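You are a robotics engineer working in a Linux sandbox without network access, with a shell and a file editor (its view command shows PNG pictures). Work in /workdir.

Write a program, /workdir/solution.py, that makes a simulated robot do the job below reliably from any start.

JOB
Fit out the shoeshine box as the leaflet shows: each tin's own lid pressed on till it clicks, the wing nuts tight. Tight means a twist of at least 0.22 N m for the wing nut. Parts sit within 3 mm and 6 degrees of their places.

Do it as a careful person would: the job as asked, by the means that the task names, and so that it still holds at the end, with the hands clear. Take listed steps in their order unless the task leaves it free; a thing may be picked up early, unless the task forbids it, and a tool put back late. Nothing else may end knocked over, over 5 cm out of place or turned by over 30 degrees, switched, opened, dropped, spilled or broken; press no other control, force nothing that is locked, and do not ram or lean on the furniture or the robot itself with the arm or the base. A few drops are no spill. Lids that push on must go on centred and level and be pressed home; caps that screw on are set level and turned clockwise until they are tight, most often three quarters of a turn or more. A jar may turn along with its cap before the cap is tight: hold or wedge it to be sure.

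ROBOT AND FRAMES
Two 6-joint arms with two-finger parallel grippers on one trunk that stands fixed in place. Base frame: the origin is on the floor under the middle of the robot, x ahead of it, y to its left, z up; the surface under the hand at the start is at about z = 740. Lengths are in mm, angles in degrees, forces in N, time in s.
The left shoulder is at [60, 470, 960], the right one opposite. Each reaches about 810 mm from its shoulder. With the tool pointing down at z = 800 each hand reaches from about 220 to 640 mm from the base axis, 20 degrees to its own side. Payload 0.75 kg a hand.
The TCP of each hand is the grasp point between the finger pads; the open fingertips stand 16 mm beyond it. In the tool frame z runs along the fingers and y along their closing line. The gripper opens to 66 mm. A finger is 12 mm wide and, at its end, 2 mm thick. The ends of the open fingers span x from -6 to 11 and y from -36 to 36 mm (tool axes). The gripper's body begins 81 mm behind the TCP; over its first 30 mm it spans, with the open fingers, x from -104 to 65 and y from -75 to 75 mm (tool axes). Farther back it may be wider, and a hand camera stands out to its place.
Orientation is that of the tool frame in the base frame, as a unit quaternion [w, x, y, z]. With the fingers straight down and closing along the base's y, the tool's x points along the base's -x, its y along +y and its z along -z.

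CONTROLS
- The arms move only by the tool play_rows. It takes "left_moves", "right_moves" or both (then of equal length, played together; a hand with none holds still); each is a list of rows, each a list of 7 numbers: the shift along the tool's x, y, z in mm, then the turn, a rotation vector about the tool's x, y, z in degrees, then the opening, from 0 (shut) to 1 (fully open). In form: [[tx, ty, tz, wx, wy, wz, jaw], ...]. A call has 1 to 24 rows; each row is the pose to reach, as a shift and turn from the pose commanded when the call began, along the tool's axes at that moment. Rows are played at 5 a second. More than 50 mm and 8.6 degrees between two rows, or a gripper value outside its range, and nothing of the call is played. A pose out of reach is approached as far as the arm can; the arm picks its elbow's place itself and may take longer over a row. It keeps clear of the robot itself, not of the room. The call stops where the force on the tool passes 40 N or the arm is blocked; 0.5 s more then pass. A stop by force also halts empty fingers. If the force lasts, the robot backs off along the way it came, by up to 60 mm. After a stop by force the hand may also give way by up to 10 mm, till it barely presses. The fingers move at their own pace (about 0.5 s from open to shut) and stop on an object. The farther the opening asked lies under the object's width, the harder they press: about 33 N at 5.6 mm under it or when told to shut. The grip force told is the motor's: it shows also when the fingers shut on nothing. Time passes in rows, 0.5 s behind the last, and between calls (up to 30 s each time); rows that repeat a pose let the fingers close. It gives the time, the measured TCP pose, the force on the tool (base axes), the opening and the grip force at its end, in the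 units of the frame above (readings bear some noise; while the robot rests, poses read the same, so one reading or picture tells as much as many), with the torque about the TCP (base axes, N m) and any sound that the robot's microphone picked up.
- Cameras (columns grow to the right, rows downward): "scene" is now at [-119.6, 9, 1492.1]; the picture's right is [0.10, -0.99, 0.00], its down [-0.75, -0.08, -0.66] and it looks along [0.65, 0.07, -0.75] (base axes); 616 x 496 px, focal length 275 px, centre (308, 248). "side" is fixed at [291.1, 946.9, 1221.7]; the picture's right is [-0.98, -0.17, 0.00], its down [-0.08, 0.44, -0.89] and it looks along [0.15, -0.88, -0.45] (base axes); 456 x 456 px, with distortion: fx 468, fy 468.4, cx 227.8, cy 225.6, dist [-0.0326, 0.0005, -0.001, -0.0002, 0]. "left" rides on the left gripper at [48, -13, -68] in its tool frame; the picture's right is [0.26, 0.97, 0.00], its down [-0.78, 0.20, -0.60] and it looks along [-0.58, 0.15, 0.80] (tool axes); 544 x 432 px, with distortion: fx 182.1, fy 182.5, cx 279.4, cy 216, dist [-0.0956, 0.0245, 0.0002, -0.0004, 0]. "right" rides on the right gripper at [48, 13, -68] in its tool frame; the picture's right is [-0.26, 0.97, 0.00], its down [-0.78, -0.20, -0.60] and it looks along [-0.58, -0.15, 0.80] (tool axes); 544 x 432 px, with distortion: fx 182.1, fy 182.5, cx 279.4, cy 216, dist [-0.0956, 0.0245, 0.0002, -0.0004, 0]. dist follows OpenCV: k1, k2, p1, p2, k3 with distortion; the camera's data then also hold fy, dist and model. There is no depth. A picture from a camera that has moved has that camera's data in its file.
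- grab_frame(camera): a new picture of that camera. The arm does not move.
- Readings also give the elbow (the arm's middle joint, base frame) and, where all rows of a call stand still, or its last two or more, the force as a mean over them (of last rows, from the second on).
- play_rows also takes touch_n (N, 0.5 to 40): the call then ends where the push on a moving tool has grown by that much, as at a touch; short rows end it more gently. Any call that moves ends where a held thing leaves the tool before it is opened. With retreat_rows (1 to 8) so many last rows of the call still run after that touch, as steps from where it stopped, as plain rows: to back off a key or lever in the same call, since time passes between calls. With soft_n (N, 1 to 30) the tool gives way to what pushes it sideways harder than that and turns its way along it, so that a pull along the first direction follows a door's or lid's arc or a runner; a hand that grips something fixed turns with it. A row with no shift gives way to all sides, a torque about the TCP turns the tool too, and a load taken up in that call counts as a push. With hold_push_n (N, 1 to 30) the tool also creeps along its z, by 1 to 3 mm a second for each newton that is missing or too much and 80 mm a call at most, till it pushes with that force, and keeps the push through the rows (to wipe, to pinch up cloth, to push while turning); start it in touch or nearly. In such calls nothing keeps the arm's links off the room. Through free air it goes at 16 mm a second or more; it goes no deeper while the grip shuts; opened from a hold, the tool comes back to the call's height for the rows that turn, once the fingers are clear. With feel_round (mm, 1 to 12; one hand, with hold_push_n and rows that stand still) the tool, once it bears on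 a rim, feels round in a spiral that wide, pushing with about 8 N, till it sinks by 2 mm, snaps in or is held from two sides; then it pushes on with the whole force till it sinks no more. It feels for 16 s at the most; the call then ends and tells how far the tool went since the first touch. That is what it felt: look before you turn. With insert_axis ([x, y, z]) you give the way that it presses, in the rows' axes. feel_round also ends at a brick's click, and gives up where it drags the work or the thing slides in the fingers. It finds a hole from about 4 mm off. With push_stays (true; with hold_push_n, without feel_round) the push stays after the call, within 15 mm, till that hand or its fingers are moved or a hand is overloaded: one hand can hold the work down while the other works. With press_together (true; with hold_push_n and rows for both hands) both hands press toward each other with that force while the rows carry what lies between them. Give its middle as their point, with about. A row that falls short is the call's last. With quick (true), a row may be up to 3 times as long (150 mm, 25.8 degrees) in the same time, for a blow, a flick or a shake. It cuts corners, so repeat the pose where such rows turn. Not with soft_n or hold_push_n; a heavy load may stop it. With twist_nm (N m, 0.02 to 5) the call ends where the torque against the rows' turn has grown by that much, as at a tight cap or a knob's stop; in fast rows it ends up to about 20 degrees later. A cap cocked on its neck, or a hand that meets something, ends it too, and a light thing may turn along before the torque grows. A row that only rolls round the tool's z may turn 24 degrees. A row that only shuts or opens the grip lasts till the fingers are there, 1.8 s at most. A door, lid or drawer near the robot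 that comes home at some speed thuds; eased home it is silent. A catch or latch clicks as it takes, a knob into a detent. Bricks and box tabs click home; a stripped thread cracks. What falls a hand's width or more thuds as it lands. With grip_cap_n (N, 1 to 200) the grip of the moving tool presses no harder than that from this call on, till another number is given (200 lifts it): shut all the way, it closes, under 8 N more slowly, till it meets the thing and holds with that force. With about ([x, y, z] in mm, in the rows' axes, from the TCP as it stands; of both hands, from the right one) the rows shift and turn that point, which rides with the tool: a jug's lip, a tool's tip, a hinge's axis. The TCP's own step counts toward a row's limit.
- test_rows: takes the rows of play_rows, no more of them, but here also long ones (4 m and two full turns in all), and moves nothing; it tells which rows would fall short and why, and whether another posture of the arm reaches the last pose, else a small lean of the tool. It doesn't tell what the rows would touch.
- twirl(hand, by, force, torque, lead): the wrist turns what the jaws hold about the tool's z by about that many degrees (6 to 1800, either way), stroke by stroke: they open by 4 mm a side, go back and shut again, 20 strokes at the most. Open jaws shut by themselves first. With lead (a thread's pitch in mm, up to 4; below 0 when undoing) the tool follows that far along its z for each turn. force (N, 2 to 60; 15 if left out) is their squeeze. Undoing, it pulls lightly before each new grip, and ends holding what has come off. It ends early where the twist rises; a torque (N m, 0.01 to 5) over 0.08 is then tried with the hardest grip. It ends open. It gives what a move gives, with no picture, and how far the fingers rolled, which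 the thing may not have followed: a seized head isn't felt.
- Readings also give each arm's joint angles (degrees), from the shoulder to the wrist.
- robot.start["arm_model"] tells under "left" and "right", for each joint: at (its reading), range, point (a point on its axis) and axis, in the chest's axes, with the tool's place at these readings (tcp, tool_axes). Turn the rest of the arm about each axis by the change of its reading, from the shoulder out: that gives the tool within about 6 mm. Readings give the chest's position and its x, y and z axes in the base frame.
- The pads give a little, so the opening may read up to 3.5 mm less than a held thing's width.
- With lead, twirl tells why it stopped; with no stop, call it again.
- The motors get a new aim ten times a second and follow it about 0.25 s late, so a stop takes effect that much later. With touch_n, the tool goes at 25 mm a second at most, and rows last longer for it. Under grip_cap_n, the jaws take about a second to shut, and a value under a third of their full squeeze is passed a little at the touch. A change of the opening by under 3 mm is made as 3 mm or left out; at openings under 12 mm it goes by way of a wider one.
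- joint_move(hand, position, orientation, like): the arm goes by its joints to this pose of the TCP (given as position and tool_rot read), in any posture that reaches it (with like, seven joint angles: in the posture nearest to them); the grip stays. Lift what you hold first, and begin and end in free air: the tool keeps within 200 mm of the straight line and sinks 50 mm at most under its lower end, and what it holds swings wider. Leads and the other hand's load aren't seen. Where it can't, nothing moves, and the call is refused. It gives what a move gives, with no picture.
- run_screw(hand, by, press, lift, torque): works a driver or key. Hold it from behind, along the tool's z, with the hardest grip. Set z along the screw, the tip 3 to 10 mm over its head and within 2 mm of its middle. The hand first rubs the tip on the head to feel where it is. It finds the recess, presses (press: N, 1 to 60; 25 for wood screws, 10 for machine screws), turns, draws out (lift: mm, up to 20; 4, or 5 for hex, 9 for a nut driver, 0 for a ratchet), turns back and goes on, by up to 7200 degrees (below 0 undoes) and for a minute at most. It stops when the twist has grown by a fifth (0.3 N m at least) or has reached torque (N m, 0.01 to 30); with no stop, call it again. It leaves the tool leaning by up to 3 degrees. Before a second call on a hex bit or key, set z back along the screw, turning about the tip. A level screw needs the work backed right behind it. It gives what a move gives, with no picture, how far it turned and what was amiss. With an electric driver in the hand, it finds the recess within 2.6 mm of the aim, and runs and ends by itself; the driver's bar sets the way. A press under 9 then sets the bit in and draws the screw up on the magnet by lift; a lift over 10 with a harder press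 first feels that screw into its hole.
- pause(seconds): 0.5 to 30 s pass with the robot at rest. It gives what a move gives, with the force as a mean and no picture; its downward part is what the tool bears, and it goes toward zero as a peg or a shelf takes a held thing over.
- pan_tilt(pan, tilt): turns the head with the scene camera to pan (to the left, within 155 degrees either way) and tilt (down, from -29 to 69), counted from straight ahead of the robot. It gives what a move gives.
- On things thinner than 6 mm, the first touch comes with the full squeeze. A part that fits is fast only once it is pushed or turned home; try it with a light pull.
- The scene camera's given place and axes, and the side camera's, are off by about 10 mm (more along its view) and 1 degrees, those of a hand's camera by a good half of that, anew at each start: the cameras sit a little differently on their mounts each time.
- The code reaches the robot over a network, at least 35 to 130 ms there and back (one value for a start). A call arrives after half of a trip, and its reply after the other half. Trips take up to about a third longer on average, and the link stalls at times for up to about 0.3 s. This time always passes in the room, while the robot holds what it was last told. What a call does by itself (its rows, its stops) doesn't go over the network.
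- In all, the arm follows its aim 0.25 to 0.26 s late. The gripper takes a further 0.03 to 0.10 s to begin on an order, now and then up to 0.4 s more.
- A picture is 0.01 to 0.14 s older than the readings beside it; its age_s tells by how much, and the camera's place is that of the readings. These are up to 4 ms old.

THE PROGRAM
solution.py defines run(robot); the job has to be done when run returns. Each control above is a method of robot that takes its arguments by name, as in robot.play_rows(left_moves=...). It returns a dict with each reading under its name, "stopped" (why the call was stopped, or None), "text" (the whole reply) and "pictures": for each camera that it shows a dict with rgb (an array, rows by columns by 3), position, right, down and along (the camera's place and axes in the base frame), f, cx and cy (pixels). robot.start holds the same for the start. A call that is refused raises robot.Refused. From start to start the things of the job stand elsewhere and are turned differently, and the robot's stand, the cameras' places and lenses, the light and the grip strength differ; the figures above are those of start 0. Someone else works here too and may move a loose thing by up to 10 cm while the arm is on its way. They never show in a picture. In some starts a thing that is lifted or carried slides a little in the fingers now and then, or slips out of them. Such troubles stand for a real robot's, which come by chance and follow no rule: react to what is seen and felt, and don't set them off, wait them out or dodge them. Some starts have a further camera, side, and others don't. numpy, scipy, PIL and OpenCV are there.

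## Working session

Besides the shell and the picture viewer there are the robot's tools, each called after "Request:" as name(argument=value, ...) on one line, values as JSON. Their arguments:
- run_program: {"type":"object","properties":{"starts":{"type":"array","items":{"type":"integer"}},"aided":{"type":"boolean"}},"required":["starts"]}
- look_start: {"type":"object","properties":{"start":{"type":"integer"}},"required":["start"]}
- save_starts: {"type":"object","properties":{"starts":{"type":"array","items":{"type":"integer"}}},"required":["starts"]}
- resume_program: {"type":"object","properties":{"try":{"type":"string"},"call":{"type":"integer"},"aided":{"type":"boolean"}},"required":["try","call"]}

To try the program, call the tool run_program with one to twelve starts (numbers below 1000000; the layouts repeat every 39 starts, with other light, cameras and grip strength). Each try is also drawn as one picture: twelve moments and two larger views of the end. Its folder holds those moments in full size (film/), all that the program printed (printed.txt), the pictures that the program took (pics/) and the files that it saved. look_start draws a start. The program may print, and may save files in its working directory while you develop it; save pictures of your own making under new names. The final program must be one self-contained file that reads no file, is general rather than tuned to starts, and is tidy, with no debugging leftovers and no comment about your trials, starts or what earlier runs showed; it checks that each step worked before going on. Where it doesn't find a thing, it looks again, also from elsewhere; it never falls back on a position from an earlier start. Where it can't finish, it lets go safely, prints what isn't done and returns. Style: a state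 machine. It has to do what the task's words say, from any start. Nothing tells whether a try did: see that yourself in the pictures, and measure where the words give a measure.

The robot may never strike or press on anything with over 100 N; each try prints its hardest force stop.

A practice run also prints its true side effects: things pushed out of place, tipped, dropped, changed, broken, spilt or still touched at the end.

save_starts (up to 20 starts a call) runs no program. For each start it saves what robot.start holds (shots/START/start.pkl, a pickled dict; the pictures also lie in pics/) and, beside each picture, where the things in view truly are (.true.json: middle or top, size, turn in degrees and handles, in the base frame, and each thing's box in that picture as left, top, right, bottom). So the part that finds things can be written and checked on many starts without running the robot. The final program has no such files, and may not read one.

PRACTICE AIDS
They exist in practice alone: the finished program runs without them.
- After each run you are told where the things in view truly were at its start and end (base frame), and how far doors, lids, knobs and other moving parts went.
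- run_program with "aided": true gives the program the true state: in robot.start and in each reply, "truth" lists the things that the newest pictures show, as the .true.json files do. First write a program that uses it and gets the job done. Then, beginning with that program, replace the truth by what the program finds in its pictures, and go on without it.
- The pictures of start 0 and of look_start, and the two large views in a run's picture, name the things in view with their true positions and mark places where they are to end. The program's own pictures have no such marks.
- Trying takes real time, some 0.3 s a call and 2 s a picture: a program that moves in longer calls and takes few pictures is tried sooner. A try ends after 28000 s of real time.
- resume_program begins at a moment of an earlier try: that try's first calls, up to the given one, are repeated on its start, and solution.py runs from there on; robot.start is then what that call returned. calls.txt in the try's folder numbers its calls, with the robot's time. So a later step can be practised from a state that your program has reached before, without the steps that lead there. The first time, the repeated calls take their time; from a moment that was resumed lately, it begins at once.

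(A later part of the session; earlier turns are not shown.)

```bash
cd /workdir; cat src/j_job.py
```

```text
# ---------------------------------------------------------------- the job

COLOURS = ("black", "brown", "neutral")
THINGS = [("leaflet", "leaflet", None), ("box", "box", None), ("footrest bar", "bar", None), ("foot pad", "pad", None),
          ("pad's rest", "rest", None), ("rack", "rack", None), ("long divider", "long", None),
          *[("short divider", "short", None)] * 2, *[(f"{c}-capped bottle", "bottle", c) for c in ("blue", "red")],
          *[(f"{c} {kind}", kind, c) for c in COLOURS for kind in ("tin", "lid")],
          *[("dauber", "dauber", None)] * 2, *[("wing nut", "nut", None)] * 2]
LEAFLET = [("long", None, flat(0, 0, DECK_Z)),
           *[("short", None, flat(x, 0, DECK_Z, 90)) for x in (-CROSS_X, CROSS_X)],
           *[(kind, colour, flat(x, -ROW_Y, z)) for kind, z in (("tin", POCKET_Z), ("lid", POCKET_Z + LID_SEAT))
             for colour, x in zip(COLOURS, (-POCKET_X, 0, POCKET_X))],
           ("bottle", "blue", flat(-POCKET_X, ROW_Y, POCKET_Z)),
           *[("dauber", None, flat(x, ROW_Y, POCKET_Z)) for x in (-DAUBER_X, DAUBER_X)],
           ("bottle", "red", flat(POCKET_X, ROW_Y, POCKET_Z)),
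           ("bar", None, flat(0, 0, GABLE_Z)),
           *[("nut", None, flat(x, 0, GABLE_Z + BAR_HEIGHT)) for x in (-STUD_X, STUD_X)],
           ("pad", None, flat(0, 0, GABLE_Z + BAR_HEIGHT - PEG_LENGTH))]
DROPS = {"tin": range(0, 19, 2), "lid": range(8, 19, 2), "nut": (4,), "pad": (0, 3, 6)}
LAST_GRASPS = {"nut": pinches((0, 0, 4), 16.5, 14, most=0)}
SLIDING_KINDS = ("bar", "pad")
MOST_TROUBLES = 8


class State(enum.Enum):
    SURVEY = enum.auto()
    LOOK_OVER = enum.auto()
    SEARCH = enum.auto()
    TRACE = enum.auto()
    PLAN = enum.auto()
    MOVE_BOX = enum.auto()
    SLIDE = enum.auto()
    APPROACH = enum.auto()
    PICK = enum.auto()
    SET_DOWN = enum.auto()
    HAND_OVER = enum.auto()
    LAY_DOWN = enum.auto()
    INSERT = enum.auto()
    VERIFY = enum.auto()
    CHECK = enum.auto()
    NUDGE = enum.auto()
    PRESS = enum.auto()
    SCREW = enum.auto()
    RECOVER = enum.auto()
    FINISH = enum.auto()
    DONE = enum.auto()


class Task:
    """One part's place in the box, and how far the work on it has come."""

    def __init__(self, box, kind, colour, seat):
        self.kind, self.colour, self.seat = kind, colour, seat
        self.goal = Goal(box, seat, DROPS.get(kind, (0,)), LAST_GRASPS.get(kind))
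        self.thing, self.done = None, False
        self.troubles = self.slides = self.nudges = self.presses = self.first_sound = 0

    def suits(self, thing):
        return (thing.kind, thing.colour) == (self.kind, self.colour)


class Job:
    """The state machine: each state is the method of its name, which gives the next state."""

    def __init__(self, robot):
        self.cell = Cell(robot)
        self.planner, self.finder = Planner(self.cell), Finder(self.cell)
        self.things = [self.cell.add(*entry) for entry in THINGS]
        self.layout, self.box = Layout(self.cell, self.planner), self.cell.first("box")
        self.hands = Hands(self.cell, self.planner, self.finder, self.layout)
        self.tasks = [Task(self.box, *entry) for entry in LEAFLET]
        self.state, self.searches, self.box_place, self.haul = State.SURVEY, 0, None, None
        self.thing, self.leg, self.tries, self.handed = None, None, 0, False

    @property
    def task(self):
        return next((task for task in self.tasks if not task.done), self.tasks[-1])

    def run(self):
        while self.state is not State.DONE:
            self.state = self.advance()

    def advance(self):
        try:
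            return getattr(self, self.state.name.lower())()
        except Exception as trouble:
            print(f"{self.state.name}: {trouble}")
            self.task.troubles += 1
            if self.state is State.FINISH:
                return State.DONE
            return State.RECOVER if self.task.troubles <= MOST_TROUBLES + 3 else State.FINISH

    def survey(self):
        """Clear the head's view, find the large things, and look at all the table with both hands."""
        paths = {arm: self.planner.sweep(arm, arm.q, arm.joints(PARK[arm.hand])) for arm in self.cell.arms.values()}
        length = max(map(len, paths.values()))
        self.cell.play({arm: (path + path[-1:] * (length - len(path)), FULL_OPENING) for arm, path in paths.items()})
        self.cell.robot.pan_tilt(pan=0, tilt=48)
        views = [self.cell.picture()]
        for arm in self.cell.arms.values():
            for T in vantages(arm):
                arm.follow(self.planner.sweep(arm, arm.q, arm.joints(T)))
                views.append(self.cell.picture(arm))
            arm.follow(self.planner.sweep(arm, arm.q, paths[arm][-1]))
        self.finder.take_bearings(views)
        self.finder.find_all(self.things, views)
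        return State.PLAN

    def look_over(self):
        self.hands.park()
        self.finder.refresh()
        return State.PLAN

    def search(self):
        """Look for what is missing with both hands, from other places each time."""
        views = []
        self.searches += 1
        for arm in self.cell.arms.values():
            for T in vantages(arm, 1.0):
                with contextlib.suppress(Trouble):
                    self.planner.travel(arm, T, FULL_OPENING)
                    views.append(self.cell.picture(arm))
                    self.finder.follow_up(views[-1:], [self.box, self.finder.table])
            self.hands.park()
        views.append(self.cell.picture())
        self.finder.find_all([t for t in self.things if t.local is None], views)
        if self.has_work:
            return State.PLAN
        for thing in [t for t in self.things if t.local is None and self.task.suits(t)][:1]:
            thing.last = self.finder.locate(thing, views)[1]
        raise Trouble("a part is missing")

    def trace(self):
        """Find a lost thing again; one that has come to lie at its seat is left there and checked."""
        thing, task = next(t for t in self.things if t.lost), self.task
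        self.hands.trace(thing)
        if task.suits(thing) and not task.thing and self.box.known and not thing.fallen:
            off = inv(task.goal.T) @ thing.T
            if norm(off[:3, 3]) < 15 and (thing.kind in ROUND_KINDS + ("nut",) or abs(wrap(yaw_of(off), 180)) < 6):
                thing.hand_to(self.box, *SEATED)
                self.thing, task.thing, thing.seated = thing, thing, True
                return State.SCREW if thing.kind == "nut" else State.CHECK
        return State.LOOK_OVER

    def spares(self):
        return [t for t in self.things if t.known and not t.seated and self.task.suits(t)]

    @property
    def has_work(self):
        """Whether the box and a part for the task at hand are known."""
        return self.box.known and bool(self.task.thing or self.spares())

    def plan(self):
        """Decide what is to be moved next, and how."""
        if self.thing and isinstance(self.thing.parent, Arm):
            return self.plan_held()
        if self.task.done or self.task.troubles > MOST_TROUBLES:
            return State.FINISH
        if any(thing.lost for thing in self.things):
            return State.TRACE
        if not self.has_work or self.searches < 2 and not all(thing.known for thing in self.things):
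            return State.SEARCH
        if not self.box_is_set:
            return self.plan_box()
        if self.task.thing:
            return State.VERIFY
        self.thing = min(self.spares(), key=lambda t: norm((t.T - self.task.goal.T)[:3, 3]) + 500 * (not t.parent and not t.fallen))
        if self.task.kind == "lid":
            tin = next(task.thing for task in self.tasks if (task.kind, task.colour) == ("tin", self.task.colour))
            self.task.goal.local = flat(*(tin.local[:2, 3] + 0.4 * (self.task.seat - tin.local)[:2, 3]), self.task.seat[2, 3])
        self.leg = self.layout.route(self.thing, self.task.goal)
        if self.leg is None:
            self.task.troubles += 0.5
            self.task.goal.leeway = min(1.5, self.task.goal.leeway + 0.5)
            self.thing, self.leg = self.layout.make_way(self.thing, self.task.goal)
        if self.leg:
            return State.APPROACH
        if self.thing.fallen or self.thing.kind in SLIDING_KINDS and not self.thing.parent:
            return State.SLIDE
        self.thing.lose()
        raise Trouble(f"there is no way to bring the {self.thing.name}")

    @property
    def box_is_set(self):
        """Whether the box stands where it was put; the fuller it is, the farther it may have strayed."""
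        if not self.box.known or self.box_place is None:
            return False
        strayed = norm(unstep(inv(self.box_place) @ self.box.T) * vec(1, 1, 1, 3, 3, 3))
        return self.layout.bar.seated or strayed < (50 if self.tasks[0].done else 25)

    def plan_held(self):
        """A part in a hand gets two tries at its place; else it is stood up to be taken anew, handed over or laid down."""
        thing, task = self.thing, self.task
        wanted = task.suits(thing) and self.box.known and self.box_place is not None and (self.tries < 2 or thing.kind in DIVIDERS)
        self.leg = self.layout.put_away(thing.parent, [task.goal] if wanted and task.goal.admits(thing) else [])
        if self.leg:
            return State.INSERT if self.leg.goal.parent else State.SET_DOWN
        return State.LAY_DOWN if self.handed or thing.kind == "nut" else State.HAND_OVER

    def plan_box(self):
        """Choose where the box is to stand; whatever is in its way is moved first."""
        stuck = collections.Counter()
        for landing in self.layout.landings()[:400]:
            if any(stuck[thing] > 1 for thing in landing.blockers) or stuck.total() > 12:
                continue
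            if not self.tasks[0].done and not self.admits_divider(landing):
                continue
            stays = np.array_equal(landing.T, self.box.T)
            self.haul = None if stays else self.layout.haul(landing.T)
            pull = [self.box.T] if stays else self.haul.pull
            blockers = landing.blockers + [t for t in self.layout.touched(pull[1:], 5) if t.kind in GRASPS]
            if blockers:
                self.thing = min(blockers, key=lambda thing: thing.kind == "bar")
                self.leg = self.layout.aside(self.thing, [self.box.T, landing.T] + pull[-1:] * (self.thing.kind != "bar"))
                if self.leg:
                    return State.APPROACH
                stuck[self.thing] += 1
            elif not stays:
                return State.MOVE_BOX
            else:
                self.box_place = self.box.T
                if self.box.T[1, 0] > 0 and not self.tasks[0].done:
                    self.tasks[1:3] = sorted(self.tasks[1:3], key=lambda task: -task.goal.T[1, 3])
                return State.PLAN
        self.thing = next((thing for thing in stuck if thing.kind in SLIDING_KINDS), None)
        if self.thing:
            return State.SLIDE
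        raise Trouble("there is no room for the box")

    def admits_divider(self, landing):
        """Whether a hand could take the long divider from the rack and put it in, were the box at a landing."""
        with contextlib.ExitStack() as stack:
            stack.enter_context(self.box.imagined(None, landing.T))
            for thing in landing.blockers:
                stack.enter_context(thing.imagined(None, None))
            return self.layout.direct(self.cell.first("long"), self.tasks[0].goal, 12.0) is not None

    def move_box(self):
        self.hands.haul(self.haul)
        return State.LOOK_OVER

    def slide(self):
        """Slide a part that no hand can take where it lies to where one can, by its top and from its side in turn."""
        thing, task = self.thing, self.task
        task.troubles, task.slides = task.troubles + 0.5, task.slides + 1
        try:
            ways = self.layout.ways_in(thing)
            if task.slides % 2 and thing.kind in SLIDING_KINDS:
                way = self.hands.drag(thing, ways[0], 0)
            else:
                way = self.hands.push(thing, ways[:8])
            thing.local = shifted(thing.T, way)
        finally:
            thing.lose()
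        return State.LOOK_OVER

    def approach(self):
        if self.hands.approach(self.leg, self.thing):
            return State.PICK
        self.task.troubles += 0.5
        self.hands.retreat(self.leg.arm)
        return State.PLAN

    def pick(self):
        self.tries, self.handed = 0, False
        self.hands.pick(self.leg, self.thing)
        if self.leg.goal is None:
            return State.PLAN
        return State.INSERT if self.leg.goal.parent else State.SET_DOWN

    def set_down(self):
        self.hands.set_down(self.leg, self.thing)
        return State.LOOK_OVER

    def hand_over(self):
        self.handed = True
        plan = self.planner.meeting(self.thing, self.task.goal if self.task.suits(self.thing) and self.box.known else None)
        if plan:
            self.hands.hand_over(plan, self.thing)
        return State.PLAN

    def lay_down(self):
        self.task.troubles += 0.5
        self.hands.lay_down(self.thing.parent)
        return State.LOOK_OVER

    def insert(self):
        self.tries += 1
        self.task.first_sound = len(self.cell.sounds)
        if self.thing.kind == "nut":
            self.hands.start_nut(self.leg, self.thing)
        else:
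            self.hands.insert(self.leg, self.thing)
        if self.leg.goal is not self.task.goal:
            return State.LOOK_OVER
        self.task.thing, self.thing.seated = self.thing, True
        return State.VERIFY

    def verify(self):
        if self.task.kind == "nut":
            return State.SCREW
        self.hands.verify(self.task.thing, self.task.goal.local)
        return State.CHECK

    def misfit(self, task):
        """How far a task's part is from its seat: sideways, in height, and tilted."""
        off = inv(task.seat) @ task.thing.local
        return norm(off[:2, 3]), off[2, 3], tilt_of(off)

    @property
    def clicked(self):
        return any("snap" in sound for sound in self.cell.sounds[self.task.first_sound:])

    def check(self):
        """See that the part sits in its place, and go on to press it home if it is a lid."""
        task = self.task
        aside, high, tilt = self.misfit(task)
        if aside > 3 or high > 2.5 + (task.kind == "lid") or tilt > 4.5:
            if task.kind in DISCS and aside < 14 and task.nudges < 7:
                return State.NUDGE
            task.thing.seated = False
            raise Trouble(f"the {task.thing.name} does not sit right")
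        if task.kind == "lid" and not self.clicked:
            if task.presses < 2:
                return State.PRESS
            print(f"no click was heard from the {task.thing.name}")
        task.done = True
        return State.LOOK_OVER

    def nudge(self):
        """A lid that hangs on its tin's rim has to go toward its high side, a tin on its pocket's rim toward its low side."""
        task, thing = self.task, self.task.thing
        task.nudges += 1
        way, lean = (task.goal.T - thing.T)[:3, 3] * vec(1, 1, 0), thing.T[:3, 2] * vec(1, 1, 0)
        way = unit(way + lean * (25 if task.kind == "tin" else -25)) * max(3, norm(way))
        if (task.kind == "tin") == (task.nudges % 2 == 1):
            with contextlib.suppress(Trouble):
                self.hands.push(thing, [way])
                return State.VERIFY
        self.hands.drag(thing, way, 6 if tilt_of(thing.T) < 12 else 14)
        return State.VERIFY

    def press(self):
        self.task.presses += 1
        self.hands.press(self.task.thing)
        return State.VERIFY

    def screw(self):
        self.hands.screw(self.task.thing)
        self.task.done = True
        return State.LOOK_OVER

    def recover(self):
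        """Draw the hands back. A part that has left the fingers has to be looked for."""
        if self.task.thing and not (self.task.thing.seated and self.task.thing.parent):
            self.task.thing.seated = False
            self.task.thing, self.task.nudges, self.task.presses = None, 0, 0
        for arm in self.cell.arms.values():
            held = arm.held
            if held and arm.width < max(arm.grasp.width - 6, 1.2):
                held.lose()
            if self.planner.clearance(arm, arm.q, arm.width, self.planner.obstacles(arm), 15, arm.held) < 15:
                if not arm.held:
                    arm.grip(min(FULL_OPENING, arm.width + 8))
                self.hands.retreat(arm)
        return State.LOOK_OVER if self.finder.table.known else State.SURVEY

    def finish(self):
        left = [f"{task.colour or ''} {task.kind}".strip() for task in self.tasks if not task.done]
        print("not done: " + ", ".join(left) if left else "the box is fitted out")
        for arm in self.cell.arms.values():
            if arm.held:
                self.hands.lay_down(arm)
        self.hands.park()
        return State.DONE


def run(robot):
    Job(robot).run()
```

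```bash
cd /workdir; cat src/i_hands.py | head -290
```

```text
# ---------------------------------------------------------------- what the hands do

PARK = {hand: pose((250, -side * 520, 1080), DOWN) for hand, side in SIDE.items()}
ENTRY = {"long": 32, "short": 35, "tin": 7, "lid": 8, "bottle": 7, "dauber": 7, "bar": 28, "nut": 12, "pad": 12}
FEEL_PUSH = {"tin": 4, "bottle": 4, "bar": 6, "nut": 3, "pad": 6}
PECKS = [(0, 0)] * 3 + [(r * math.cos(2.4 * k), r * math.sin(2.4 * k)) for k, r in enumerate(np.linspace(0.6, 1.6, 10))]
LID_TOP, PRESS_FORCES, DRAG_FORCE = 10.4, (8, 16, 24, 30, 36), 5.0
SEATED, PERCHED = (0.8, 0.8, 0.3, 0.3, 0.3, 0.3), (10, 10, 8, 3, 3, 3)
ASKEW = {"long": (1, 0.5, 3, 0.3, 2, 0.2), "short": (1, 0.5, 3, 0.3, 4, 0.3), "bar": (1, 1, 4, 3, 2, 0.5), "pad": (3, 3, 3, 4, 4, 2)}
THIN_KINDS = DIVIDERS + ("nut",)
SURE_MERITS = (1.12, 1.02, 0.96, 0.92, 0.88, 0.85)
THREAD_START, TIGHT, STEADY_FORCE = 6.0, 0.4, 12.0


class Hands:
    """The moves of the job. Each checks that it worked and raises Trouble if it did not."""

    def __init__(self, cell, planner, finder, layout):
        self.cell, self.planner, self.finder, self.layout = cell, planner, finder, layout
        self.box, self.bar, self.helper = cell.first("box"), cell.first("bar"), None

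    def park(self, but=None):
        self.helper = None
        for arm in sorted(self.cell.arms.values(), key=lambda arm: -arm.T[2, 3]):
            if arm is not but and not arm.held and norm(unstep(inv(PARK[arm.hand]) @ arm.read)) > 40:
                self.planner.travel(arm, arm.tool_at(joints_for(arm.hand, PARK[arm.hand])))

    def retreat(self, arm, height=45):
        """Draw a hand up and away from whatever it touches. A held thing that sticks fast is put back and left there."""
        start, thing = arm.T, arm.held
        ways = (lifted(start, height), lifted(start, height / 2), start @ pose((0, 0, -height)))
        path = next(filter(None, (arm.line(T, 8) for T in ways)), None)
        if path:
            with contextlib.suppress(Trouble):
                arm.follow(path, free=not thing)
            if thing and norm((arm.tool_at(path[-1]) - arm.T)[:3, 3]) > 12:
                arm.go(start, 5, free=False)
                thing.lose()
                arm.grip(arm.grasp.loose)
                self.retreat(arm, height)

    @staticmethod
    def holds(arm):
        return max(arm.grasp.width - 4, 1.2) < arm.width < arm.grasp.width + 2.5

    def check_hold(self, arm):
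        if not self.holds(arm):
            raise Trouble(f"the {arm.hand} hand has no proper hold")

    def clasp(self, plan, thing):
        """Shut the fingers on a thing; if they hold it, it goes along with them from now on."""
        arm = plan.arm
        arm.grasp, local = plan.grasp, inv(arm.T) @ thing.T @ plan.pick.twin
        closing = plan.grasp.width + (vec(8, 4, 0, -4) if thing.fallen else vec(0))
        arm.grip(*closing[closing > 12], SHUT)
        if self.holds(arm):
            thing.put(arm, local, 1, 1, 1.5, 2, 2, 1.5)
            thing.seated = False

    def near(self, thing):
        """The large things that help to place a hand near a thing."""
        return [t for t in (self.box, self.bar) if t is not thing and t.known and not isinstance(t.parent, Arm)
                and norm((t.T - thing.T)[:3, 3]) < 330]

    def watch(self, arm, thing):
        """Look at a thing at the box, with the other hand too if it helps; the box has to show where it is expected."""
        things = [self.box] + [self.bar] * (self.bar.seated and thing is not self.bar) + [thing]
        if not any([self.box in self.cell.look(eye, *things)[1] for eye in (arm, self.helper) if eye]):
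            if self.helper or not arm.held:
                raise Trouble("the box is not where it was")
            self.call_helper(arm, thing)
            self.watch(arm, thing)

    def call_helper(self, arm, thing):
        """Bring the idle hand to where it sees the held thing's foot from another side, and a divider by its face."""
        if not self.helper:
            foot = at(thing.T, (STUD_X * (thing is self.bar) * SIDE[arm.hand] * np.sign(thing.T[1, 0]), 0, 0))
            eyes = [at(arm.T, arm.camera.local[:3, 3])]
            if thing.kind in DIVIDERS:
                foot, eyes = thing.middle, [thing.middle + thing.T[:3, :3] @ ry(angle) @ EZ for angle in range(-90, 91, 20)]
            helper, T = self.planner.vantage(foot, eyes)
            self.planner.travel(helper, T, FULL_OPENING)
            self.helper = helper

    @staticmethod
    def above(thing, hold, height):
        """The tool's pose over a grasp, with its fingertips so high above the thing."""
        tool = thing.T @ hold
        return lifted(tool, at(thing.T, thing.shape.points)[:, 2].max() - at(tool, PINCH)[2] + height)

    def approach(self, plan, thing):
        """Bring the open hand over a thing and look at it. Tells whether the plan's grasp still fits."""
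        arm, hold, expected = plan.arm, plan.pick.twin @ plan.grasp.tool, thing.T
        self.planner.travel(arm, self.above(thing, hold, 28), plan.grasp.wide)
        view, shown = self.cell.look(arm, *self.near(thing), thing)
        if thing not in shown and not thing.parent and not self.finder.confirm(thing, view):
            raise Trouble(f"the {thing.name} is not where it was")
        if thing.kind in DIVIDERS and thing.fallen:
            self.finder.turn_over(thing, [view])
        q, obstacles = arm.joints(thing.T @ hold), self.planner.obstacles(arm, [thing])
        return (norm((thing.T - expected)[:3, 3]) < 20 and q is not None
                and self.planner.clearance(arm, q, plan.grasp.wide, obstacles, 1) > 0)

    def pick(self, plan, thing):
        arm, hold = plan.arm, plan.pick.twin @ plan.grasp.tool
        arm.go(self.above(thing, hold, 9), 10)
        self.cell.look(arm, thing)
        arm.settle(self.above(thing, hold, 8), 2.0)
        if thing.fallen and thing.kind in THIN_KINDS:
            arm.go(raised(thing.T @ hold, 6), 5)
            arm.settle(raised(thing.T @ hold, 6), 0.8)
            arm.go(raised(thing.T @ hold, -2.5), 1.5, free=False)
        else:
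            arm.go(thing.T @ hold, 7)
            arm.settle(thing.T @ hold, 1.5)
        lift = ENTRY[thing.kind] + 15 if thing.parent else 30
        self.clasp(plan, thing)
        self.check_hold(arm)
        arm.go(raised(arm.T, lift), 5)
        self.check_hold(arm)
        self.cell.look(arm, thing)

    def hand_over(self, plan, thing):
        """Let the other hand take the held thing over in the air."""
        giver, taker = thing.parent, plan.arm

        def tool(back):
            return thing.T @ plan.pick.twin @ plan.grasp.tool @ pose((0, 0, -back))

        self.park(but=giver)
        self.planner.travel(giver, plan.goal.T @ inv(thing.local))
        self.planner.travel(taker, tool(55), plan.grasp.wide)
        for back in (35, 20, 0):
            self.check_hold(giver)
            if not (self.cell.look(giver, thing)[1] + self.cell.look(taker, thing)[1]):
                raise Trouble(f"the {thing.name} does not show in the hand")
            taker.go(tool(back), 5)
        taker.settle(tool(0), 1.2)
        self.clasp(plan, thing)
        idle = self.cell.other(thing.parent)
        idle.grip(min(FULL_OPENING, idle.grasp.width + 10))
        idle.go(idle.T @ pose((0, 0, -55)), 5)
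        self.park(but=thing.parent)
        self.check_hold(taker)
        self.cell.look(taker, thing)

    def stance_for(self, plan, thing):
        """The stance at a plan's goal for the thing as it now lies in the hand."""
        grasp = plan.grasp._replace(tool=inv(thing.local))
        return self.planner.placing(plan.arm, thing, grasp, plan.goal, 40.0) or plan.place

    def let_go(self, plan, thing, parent):
        """Unload the arm, open the fingers as far as there is room, and draw them up."""
        arm, grasp = plan.arm, plan.grasp
        self.park(but=arm)
        obstacles = self.planner.obstacles(arm)
        openings = np.linspace(grasp.wide, grasp.loose, 5)
        arm.grip(SHUT)
        thing.hand_to(parent, 0.5, 0.5, 1, 1, 1, 0.5)
        arm.grip(next((o for o in openings if self.planner.clearance(arm, arm.q, o, obstacles, 2) > 1.5), grasp.loose))
        self.retreat(arm, 45)

    def set_down(self, plan, thing):
        """Stand the held thing on the table or on the bar."""
        arm = plan.arm
        place = plan.goal.T @ self.stance_for(plan, thing).twin
        self.planner.travel(arm, raised(place, 30) @ inv(thing.local))
        self.check_hold(arm)
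        self.cell.look(arm, *self.near(thing), thing)
        arm.go(raised(place, 6) @ inv(thing.local), 6)
        self.cell.look(arm, thing)
        arm.go(raised(place, -1.5) @ inv(thing.local), 2, free=False)
        self.check_hold(arm)
        self.let_go(plan, thing, None)
        thing.put(None, flat(*thing.T[:2, 3], place[2, 3], yaw_of(thing.T)), self.finder.doubt(thing))
        self.cell.look(arm, thing)

    def lay_down(self, arm):
        """Get rid of a held thing that can't be stood up: on a free spot if there is one, else where it is."""
        thing, tool = arm.held, self.planner.bedding(arm)
        if tool is not None:
            with contextlib.suppress(Trouble):
                self.planner.travel(arm, raised(tool, 30))
                self.cell.look(arm, *self.near(thing), thing)
                arm.go(raised(tool, 6), 6)
                arm.go(raised(tool, -1), 2, free=False)
                arm.grip(SHUT)
        thing.lose()
        arm.grip(arm.grasp.wide)
        self.retreat(arm, 80)

    def hover(self, plan, thing, seat):
        """Bring the held thing just over its seat in the box, looking at both as it comes nearer."""
        arm, entry = plan.arm, ENTRY[thing.kind]

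        def aim(height, swing=0):
            return self.box.T @ raised(seat, height) @ flat(0, 0, 0, swing) @ inv(thing.local)

        def room(swing):
            q = arm.joints(aim(entry + 24, swing))
            return -99 if q is None else self.planner.clearance(arm, q, arm.width, self.planner.obstacles(arm), 9, thing) - strain(q)

        swing = max((20, -20, 15, -15, 25, -25), key=room) if thing.kind == "long" else 0
        self.planner.travel(arm, aim(max(entry + 24, 45), swing))
        for height, swing in [(entry + 14, swing)] * bool(swing) + [(entry + 12, 0), (entry + 4, 0)]:
            self.check_hold(arm)
            self.watch(arm, thing)
            arm.go(aim(height, swing), 5)

    def height(self, thing, seat):
        return (inv(self.box.T @ seat) @ thing.T)[2, 3]

    def sink(self, plan, thing, seat, floor):
        """Lower the held thing into its seat down to floor: straight if it goes, else feeling or pecking for it."""
        arm, entry = plan.arm, ENTRY[thing.kind]
        for count, peck in enumerate(PECKS[:4] if thing.kind in FEEL_PUSH else PECKS):
            def aim(height):
                return self.box.T @ shifted(seat, (*peck, height)) @ inv(thing.local)
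            if count or thing.kind == "dauber":
                with contextlib.suppress(Trouble):
                    self.call_helper(arm, thing)
            self.watch(arm, thing)
            if floor > entry - 3:
                return arm.poise(aim(floor), thing.local[:3, 3])
            arm.settle(aim(entry + 2.5))
            for stop in sorted({max(floor, entry - 4.5), floor}, reverse=True):
                arm.go(aim(stop), 1.5 if stop > entry - 8 else 3, free=False)
                if self.height(thing, seat) > stop + 2.5:
                    break
            if self.height(thing, seat) > floor + 2.5 and thing.kind in FEEL_PUSH:
                arm.follow([arm.q] * 2, hold_push_n=FEEL_PUSH[thing.kind], feel_round=3, insert_axis=(-arm.T[2, :3]).tolist())
            self.check_hold(arm)
            self.watch(arm, thing)
            if self.height(thing, seat) < floor + 3:
                return None
            arm.go(raised(arm.T, entry + 4 - self.height(thing, seat)), 3)
        raise Trouble(f"the {thing.name} does not go in")

    def sway_down(self, arm, divider, start, depth, across, along):
        """Lower the held divider from the pose start, while it sways along its slots and each of its ends across."""
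        path = []
        for k in range(round(4 * depth)):
            one, other = across * math.sin(k / 1.9), across * math.cos(k / 1.9)
            sway = flat(along * math.sin(k / 1.3), (one + other) / 2, -k / 4, math.degrees((one - other) / 2 / divider.shape.high[0]))
            path.append(arm.joints(start @ sway @ inv(divider.local)))
        if any(q is None for q in path):
            raise Trouble(f"the {arm.hand} arm can't reach there")
        arm.follow(path, free=False)
        self.check_hold(arm)
        self.watch(arm, divider)

    def slot_in(self, arm, divider, seat):
        """Get both ends of a divider into their slots, then a short one's notch over the long one, and push it home."""
        entry = ENTRY[divider.kind]
        with contextlib.suppress(Trouble):
            self.call_helper(arm, divider)
        for sway in (1.2, 1.8, 2.2):
            self.watch(arm, divider)
            arm.settle(self.box.T @ raised(seat, entry + 3) @ inv(divider.local), 0.7)
            self.watch(arm, divider)
            self.sway_down(arm, divider, self.box.T @ raised(seat, entry + 1), entry - 23, sway, 0.7 * sway)
            ends = at(inv(self.box.T) @ divider.T, corners(vec(-1, 1) * divider.shape.high[0], [0], [0]))
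            if ends[:, 2].max() < WALL_Z - 1.5:
                break
            arm.go(raised(arm.T, entry + 8 - self.height(divider, seat)), 3)
        else:
            raise Trouble(f"the {divider.name} does not go in")
        for sway in (0.8, 1.6):
            if divider.kind == "short" and self.height(divider, seat) > 15:
                arm.go(raised(arm.T, 21 - self.height(divider, seat)), 2, free=False)
                self.sway_down(arm, divider, divider.T, 11, 0, sway)
        arm.go(raised(arm.T, -1.5 - self.height(divider, seat)), 2, free=False)
        self.watch(arm, divider)
        if self.height(divider, seat) > 15:
            raise Trouble(f"the {divider.name} does not go home")

    def insert(self, plan, thing):
        stance = self.stance_for(plan, thing)
        seat = plan.goal.local @ stance.twin
        self.hover(plan, thing, seat)
        if thing.kind in DIVIDERS:
            self.slot_in(plan.arm, thing, seat)
        else:
            self.sink(plan, thing, seat, stance.drop)
        self.let_go(plan, thing, self.box)
        thing.put(self.box, seat, *SEATED)

    def look_at(self, point, views, close=False):
```

```bash
cd /workdir; cat src/i_hands.py | tail -n +291
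```

```text
        """One more view of a point, from another side than these."""
        arm, T = self.planner.vantage(point, [view.frame().T[:3, 3] for view in views], close)
        self.park(but=arm)
        self.planner.travel(arm, T, FULL_OPENING)
        return self.cell.look(arm, *[t for t in (self.box, self.bar) if t.known and (t is self.box or t.seated)])

    def close_ups(self, thing):
        views = []
        for _ in range(2):
            views.append(self.look_at(thing.middle, views, True)[0])
        return views

    def trace(self, thing):
        """Find a thing that has slipped or been moved: look round its last place, from ever more sides till it is sure."""
        last, thing.last = thing.last[:3, 3], None
        self.park()
        views, point, guesses = [self.cell.picture()], np.r_[last[:2], TABLE_Z + 20], []
        for sure in (9,) * (thing.kind in DISCS) + SURE_MERITS:
            views.append(self.look_at(point, views[1:])[0])
            merit, T, doubt = self.finder.locate(thing, views, last, len(views) > 2, guesses[-3:])
            if merit > 0.8:
                guesses.append((0.2, T, doubt))
            looked, point = point, at(T, thing.shape.middle) if merit > 0.7 else np.r_[last[:2] + RANDOM.normal(0, 50, 2), TABLE_Z + 20]
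            if merit > sure and norm(point - looked) < (10 if doubt is PROPPED else 100):
                thing.put(None, T, *doubt)
                self.finder.follow_up(views[::-1], [thing])
                if thing.kind in DISCS and thing.dropped:
                    self.finder.turn_over(thing, self.close_ups(thing))
                elif thing.kind in DIVIDERS and thing.fallen:
                    self.finder.turn_over(thing, views)
                return self.finder.look_round(thing, views)
        self.finder.ghosts.append(last)
        raise Trouble(f"the {thing.name} is not to be seen")

    def verify(self, thing, seat):
        """Measure how a thing has come to lie in the box; from more sides, unless it plainly is in its seat."""
        thing.put(self.box, seat, *SEATED)
        top = at(thing.T, EZ * thing.shape.high[2])
        arm = next((arm for arm in self.cell.arms.values() if norm(arm.T[:3, 3] - top) < 130), None)
        view, shown = self.cell.look(arm, self.box) if arm else self.look_at(top, [])
        if self.box not in shown:
            raise Trouble("the box is not where it was")
        views, doubt = [view], ASKEW.get(thing.kind, (4, 4, 2, 7, 7, 0))
        while True:
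            seated = self.finder.rate(thing, self.box, seat, SEATED, views)[0]
            askew, local = self.finder.rate(thing, self.box, raised(seat, 3), doubt, views)
            askew -= (0.11 if len(views) == 1 else 0.05) + 0.25 * ((inv(seat) @ local)[2, 3] < -0.7)
            if seated > max(askew, 0.85) and len(views) > (thing.kind == "tin") or len(views) == 3:
                break
            views.append(self.look_at(top, views)[0])
        if max(seated, askew) < 0.62:
            thing.lose()
            raise Trouble(f"the {thing.name} is not in its place")
        thing.put(self.box, seat if seated > askew else local, *SEATED)
        self.finder.follow_up(views, [thing])

    def alight(self, arm, tool, ground):
        """Bring the shut fingertips down to a pose on or beside a thing, looking at that thing on the way."""
        tool, obstacles = inv(ground.T) @ tool, self.planner.obstacles(arm)
        rooms = {height: self.planner.clearance(arm, q, SHUT, obstacles, 10) for height in (40, 60, 80)
                 if (q := arm.joints(raised(ground.T @ tool, height))) is not None}
        self.planner.travel(arm, raised(ground.T @ tool, max(rooms, key=rooms.get, default=40)), SHUT)
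        for height in (30, 10):
            self.cell.look(arm, ground)
            arm.go(raised(ground.T @ tool, height), 7)
        arm.settle(raised(ground.T @ tool, 8), 1.2)
        arm.go(ground.T @ tool, 2, free=False)

    def touch(self, thing, point, busy=None):
        """Set the shut fingertips of the free hand that gets there best on a point of a thing. Gives that arm."""
        touched = [thing] + [t for t in self.cell.things if t.kind == "tin"]
        stances = [(stance, arm) for arm in self.cell.arms.values()
                   if arm is not busy and (stance := self.planner.poke(arm, point, self.planner.obstacles(arm, touched)))]
        if not stances:
            raise Trouble(f"no fingertip gets at the {thing.name}")
        stance, arm = min(stances, key=lambda pair: pair[0].cost)
        if not busy:
            self.park(but=arm)
        self.alight(arm, stance.tool, thing.parent or thing)
        return arm

    def press(self, lid):
        """Press a lid straight down, harder and harder, till it clicks."""
        arm, known = self.touch(lid, at(lid.T, EZ * LID_TOP)), len(self.cell.sounds)
        touch = arm.q
        for force in PRESS_FORCES:
            stopped = arm.follow([arm.bearing(touch, -EZ * share * force) for share in (0.85, 1, 1)], free=False)["stopped"]
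            if stopped or self.cell.sounds[known:]:
                break
        if not stopped:
            arm.follow([arm.bearing(touch, -EZ * share * force) for share in (0.6, 0.2)], free=False)
        self.retreat(arm)

    def drag(self, thing, way, ahead):
        """Draw a thing along way with a fingertip that bears on its top, so far ahead of its middle. Gives that way."""
        arm = self.touch(thing, thing.summit(unit(way) * ahead))
        path = [arm.q] * 2 + (arm.line(shifted(arm.T, way + 3 * unit(way)), 1.5) or [])
        arm.follow([arm.bearing(q, -EZ * DRAG_FORCE) for q in path], free=False)
        self.retreat(arm)
        return way

    def push(self, thing, ways):
        """Push a thing from the side along the first of some ways for which there is room. Gives that way."""
        self.park()
        way, shove = next(((way, shove) for way in ways if (shove := self.planner.shove(thing, way))), (None, None))
        if not shove:
            raise Trouble(f"no fingertip gets beside the {thing.name}")
        arm, ground = shove.arm, thing.parent or thing
        end = inv(ground.T) @ shifted(shove.tool, shove.stroke)
        self.alight(arm, shove.tool, ground)
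        arm.go(ground.T @ end, max(1.5, norm(way) / 16), free=False)
        arm.go(shifted(ground.T @ end, -5 * unit(shove.stroke)), 3, free=False)
        self.retreat(arm)
        return way

    def start_nut(self, plan, nut):
        """Set the held nut on its stud with the wrist wound back, and turn it under a light push."""
        arm = plan.arm
        seats = [plan.goal.local @ twin for twin in TWINS["tin"]]
        rolls = [(abs(SIDE[arm.hand] * q[5] + 155), k) for k, seat in enumerate(seats)
                 if (q := arm.joints(self.box.T @ seat @ inv(nut.local))) is not None]
        if not rolls:
            raise Trouble("the stud is out of reach")
        seat = seats[min(rolls)[1]]
        self.hover(plan, nut, seat)
        self.sink(plan, nut, seat, THREAD_START)
        self.park(but=arm)
        while SIDE[arm.hand] * arm.q[5] < 100:
            before = arm.q[5]
            reply = arm.roll(65, 6.5, -nut.local[:3, 2], about=nut.local[:3, 3].tolist(), hold_push_n=3, twist_nm=0.3)
            if reply["stopped"] or abs(arm.q[5] - before) < 30:
                break
        self.check_hold(arm)
        height = self.height(nut, seat)
        self.let_go(plan, nut, self.box)
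        nut.put(self.box, flat(*seat[:2, 3], seat[2, 3] + height, yaw_of(nut.local)), 0.3, 0.3, 1, 0.5, 0.5, 3)
        self.watch(arm, nut)

    def straddle(self, arm, nut):
        """The tool's pose with a finger on either side of a nut's hub, between its wings, the wrist wound back."""
        axis = flat(*nut.T[:3, 3], yaw_of(nut.T))
        tools = [axis @ pose((0, 0, 22), rz(yaw) @ DOWN) @ pose((-1, 0, 0)) for yaw in (-20, 160)]
        rolls = [(abs(SIDE[arm.hand] * q[5] + 60), k) for k, T in enumerate(tools) if (q := arm.joints(T)) is not None]
        if not rolls:
            raise Trouble("the stud is out of reach")
        return tools[min(rolls)[1]]

    def screw(self, nut):
        """Run a started nut down by its wings, half a turn a stroke, and tighten it."""
        arm = min(self.cell.arms.values(), key=lambda arm: reach(arm, nut.T[:3, 3]))
        self.planner.travel(arm, raised(self.straddle(arm, nut), 24), 50)
        idle = []
        for _ in range(16):
            self.watch(arm, nut)
            tool = self.straddle(arm, nut)
            turn_back = SIDE[arm.hand] * (arm.joints(tool)[5] - arm.q[5])
            if abs(turn_back) > 20:
                arm.roll(turn_back, 20)
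            arm.settle(tool, 0.8)
            arm.grip(20)
            begin = arm.q[5]
            reply = arm.roll(min(215, 160 - SIDE[arm.hand] * begin), 10, twist_nm=0.15)
            tight = bool(reply["stopped"]) and self.tighten(arm, float(np.median(idle or [0.12])))
            idle += [] if reply["stopped"] else [arm.twist]
            turned = SIDE[arm.hand] * (arm.q[5] - begin)
            nut.local = nut.local @ flat(0, 0, -turned / 430, min(0, 35 - turned))
            nut.loosen(0, 0, 0.3, 0, 0, 8)
            arm.roll(-8, 8)
            arm.grip(50)
            if self.helper:
                self.retreat(self.helper)
                self.park(but=arm)
            if tight:
                self.retreat(arm, 35)
                self.watch(arm, nut)
                return
            arm.roll(8 - turned, 20)
        raise Trouble("the nut does not tighten")

    def tighten(self, arm, idle):
        """Turn on in small steps till the twist is well above that of the wrist alone."""
        twists = [abs(arm.twist) - abs(idle)]
        while len(twists) < 50 and SIDE[arm.hand] * arm.q[5] < 165:
            if np.mean(twists[-2:]) >= TIGHT:
                return True
            if not self.helper and sum(twist > 0.12 for twist in twists) > 15:
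                self.steady(arm)
            arm.roll(1.0 if twists[-1] > 0.12 else 2.5, 5)
            twists.append(abs(arm.twist) - abs(idle))
        return False

    def steady(self, arm):
        """Keep the box from turning along with a nut: the other hand bears on the far end of the bar."""
        helper = self.touch(self.bar, self.bar.summit(self.bar.T[:3, 0] * 105 * SIDE[arm.hand] * np.sign(self.bar.T[1, 0])), arm)
        helper.follow([helper.bearing(helper.q, -EZ * STEADY_FORCE)] * 2, free=False)
        self.helper = helper

    def pinch_stud(self, arm, x, lean):
        def tool(height):
            return raised(self.layout.stud_tool(arm, self.box.T, x, lean), height)
        self.planner.travel(arm, tool(40), 30)
        self.cell.measure(self.cell.picture(arm), self.box, doubts=self.box.doubts + [PERCHED])
        arm.go(tool(22), 8)
        self.cell.look(arm, self.box)
        arm.go(tool(0), 6)
        arm.settle(tool(0), 1.0)
        arm.grasp = STUD_GRASP
        arm.grip(SHUT)
        self.check_hold(arm)

    def haul(self, haul):
        """Take the box by its two studs and set it down at its new place."""
        (near, near_x), (far, far_x) = haul.near, haul.far
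        leans = self.layout.stud_leans(near, near_x, haul.pull + self.layout.carry(haul.pull[-1], haul.goal))
        self.pinch_stud(near, near_x, leans[0])
        if len(haul.pull) > 1:
            near.follow(self.layout.stud_path(near, near_x, haul.pull, leans), free=False)
            self.box.put(None, haul.pull[-1], 4, 6, 3, 1, 1.5, 2)
            self.check_hold(near)
            self.cell.look(None, self.box)
            self.cell.look(near, self.box)
        self.pinch_stud(far, far_x, self.layout.stud_leans(far, far_x, [self.box.T] + self.layout.carry(self.box.T, haul.goal))[0])
        for _ in range(5):
            self.carry((near, far) if near_x > 0 else (far, near), haul.goal)
            if norm((self.box.T - haul.goal)[:3, 3] * vec(0.5, 0.5, 1)) < 8 and abs(wrap(yaw_of(self.box.T) - yaw_of(haul.goal))) < 5:
                break
        self.box.put(None, flat(*self.box.T[:2, 3], TABLE_Z, yaw_of(self.box.T)), 4, 4, FLAT, FLAT, FLAT, 1.5)
        self.cell.play({arm: ([arm.q], 30) for arm in (near, far)}, False)
        for arm in (near, far):
            self.retreat(arm, 40)
            self.cell.look(arm, self.box)

    def carry(self, arms, goal):
        """Take the box toward goal, from where the hands hold it by its studs (that at its +x end first)."""
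        def follow_hands():
            ends = np.array([at(arm.T, STUD_HOLD) for arm in arms])
            x, y, z = ends[0] - ends[1]
            R = rz(math.degrees(math.atan2(y, x))) @ ry(-math.degrees(math.atan2(z, math.hypot(x, y))))
            self.box.put(None, pose(ends.mean(0), R) @ pose(-HOLD_Z * EZ), *PERCHED)
            return math.hypot(x, y, z) / 2

        half = follow_hands()
        poses, moves = [self.box.T] + self.layout.carry(self.box.T, goal), {}
        for arm, x in zip(arms, (half, -half)):
            self.check_hold(arm)
            leans = self.layout.stud_leans(arm, x, poses, [180 - tilt_of(inv(self.box.T) @ arm.T)])
            moves[arm] = self.layout.stud_path(arm, x, poses, leans), SHUT
        self.cell.play(moves, False)
        follow_hands()
```

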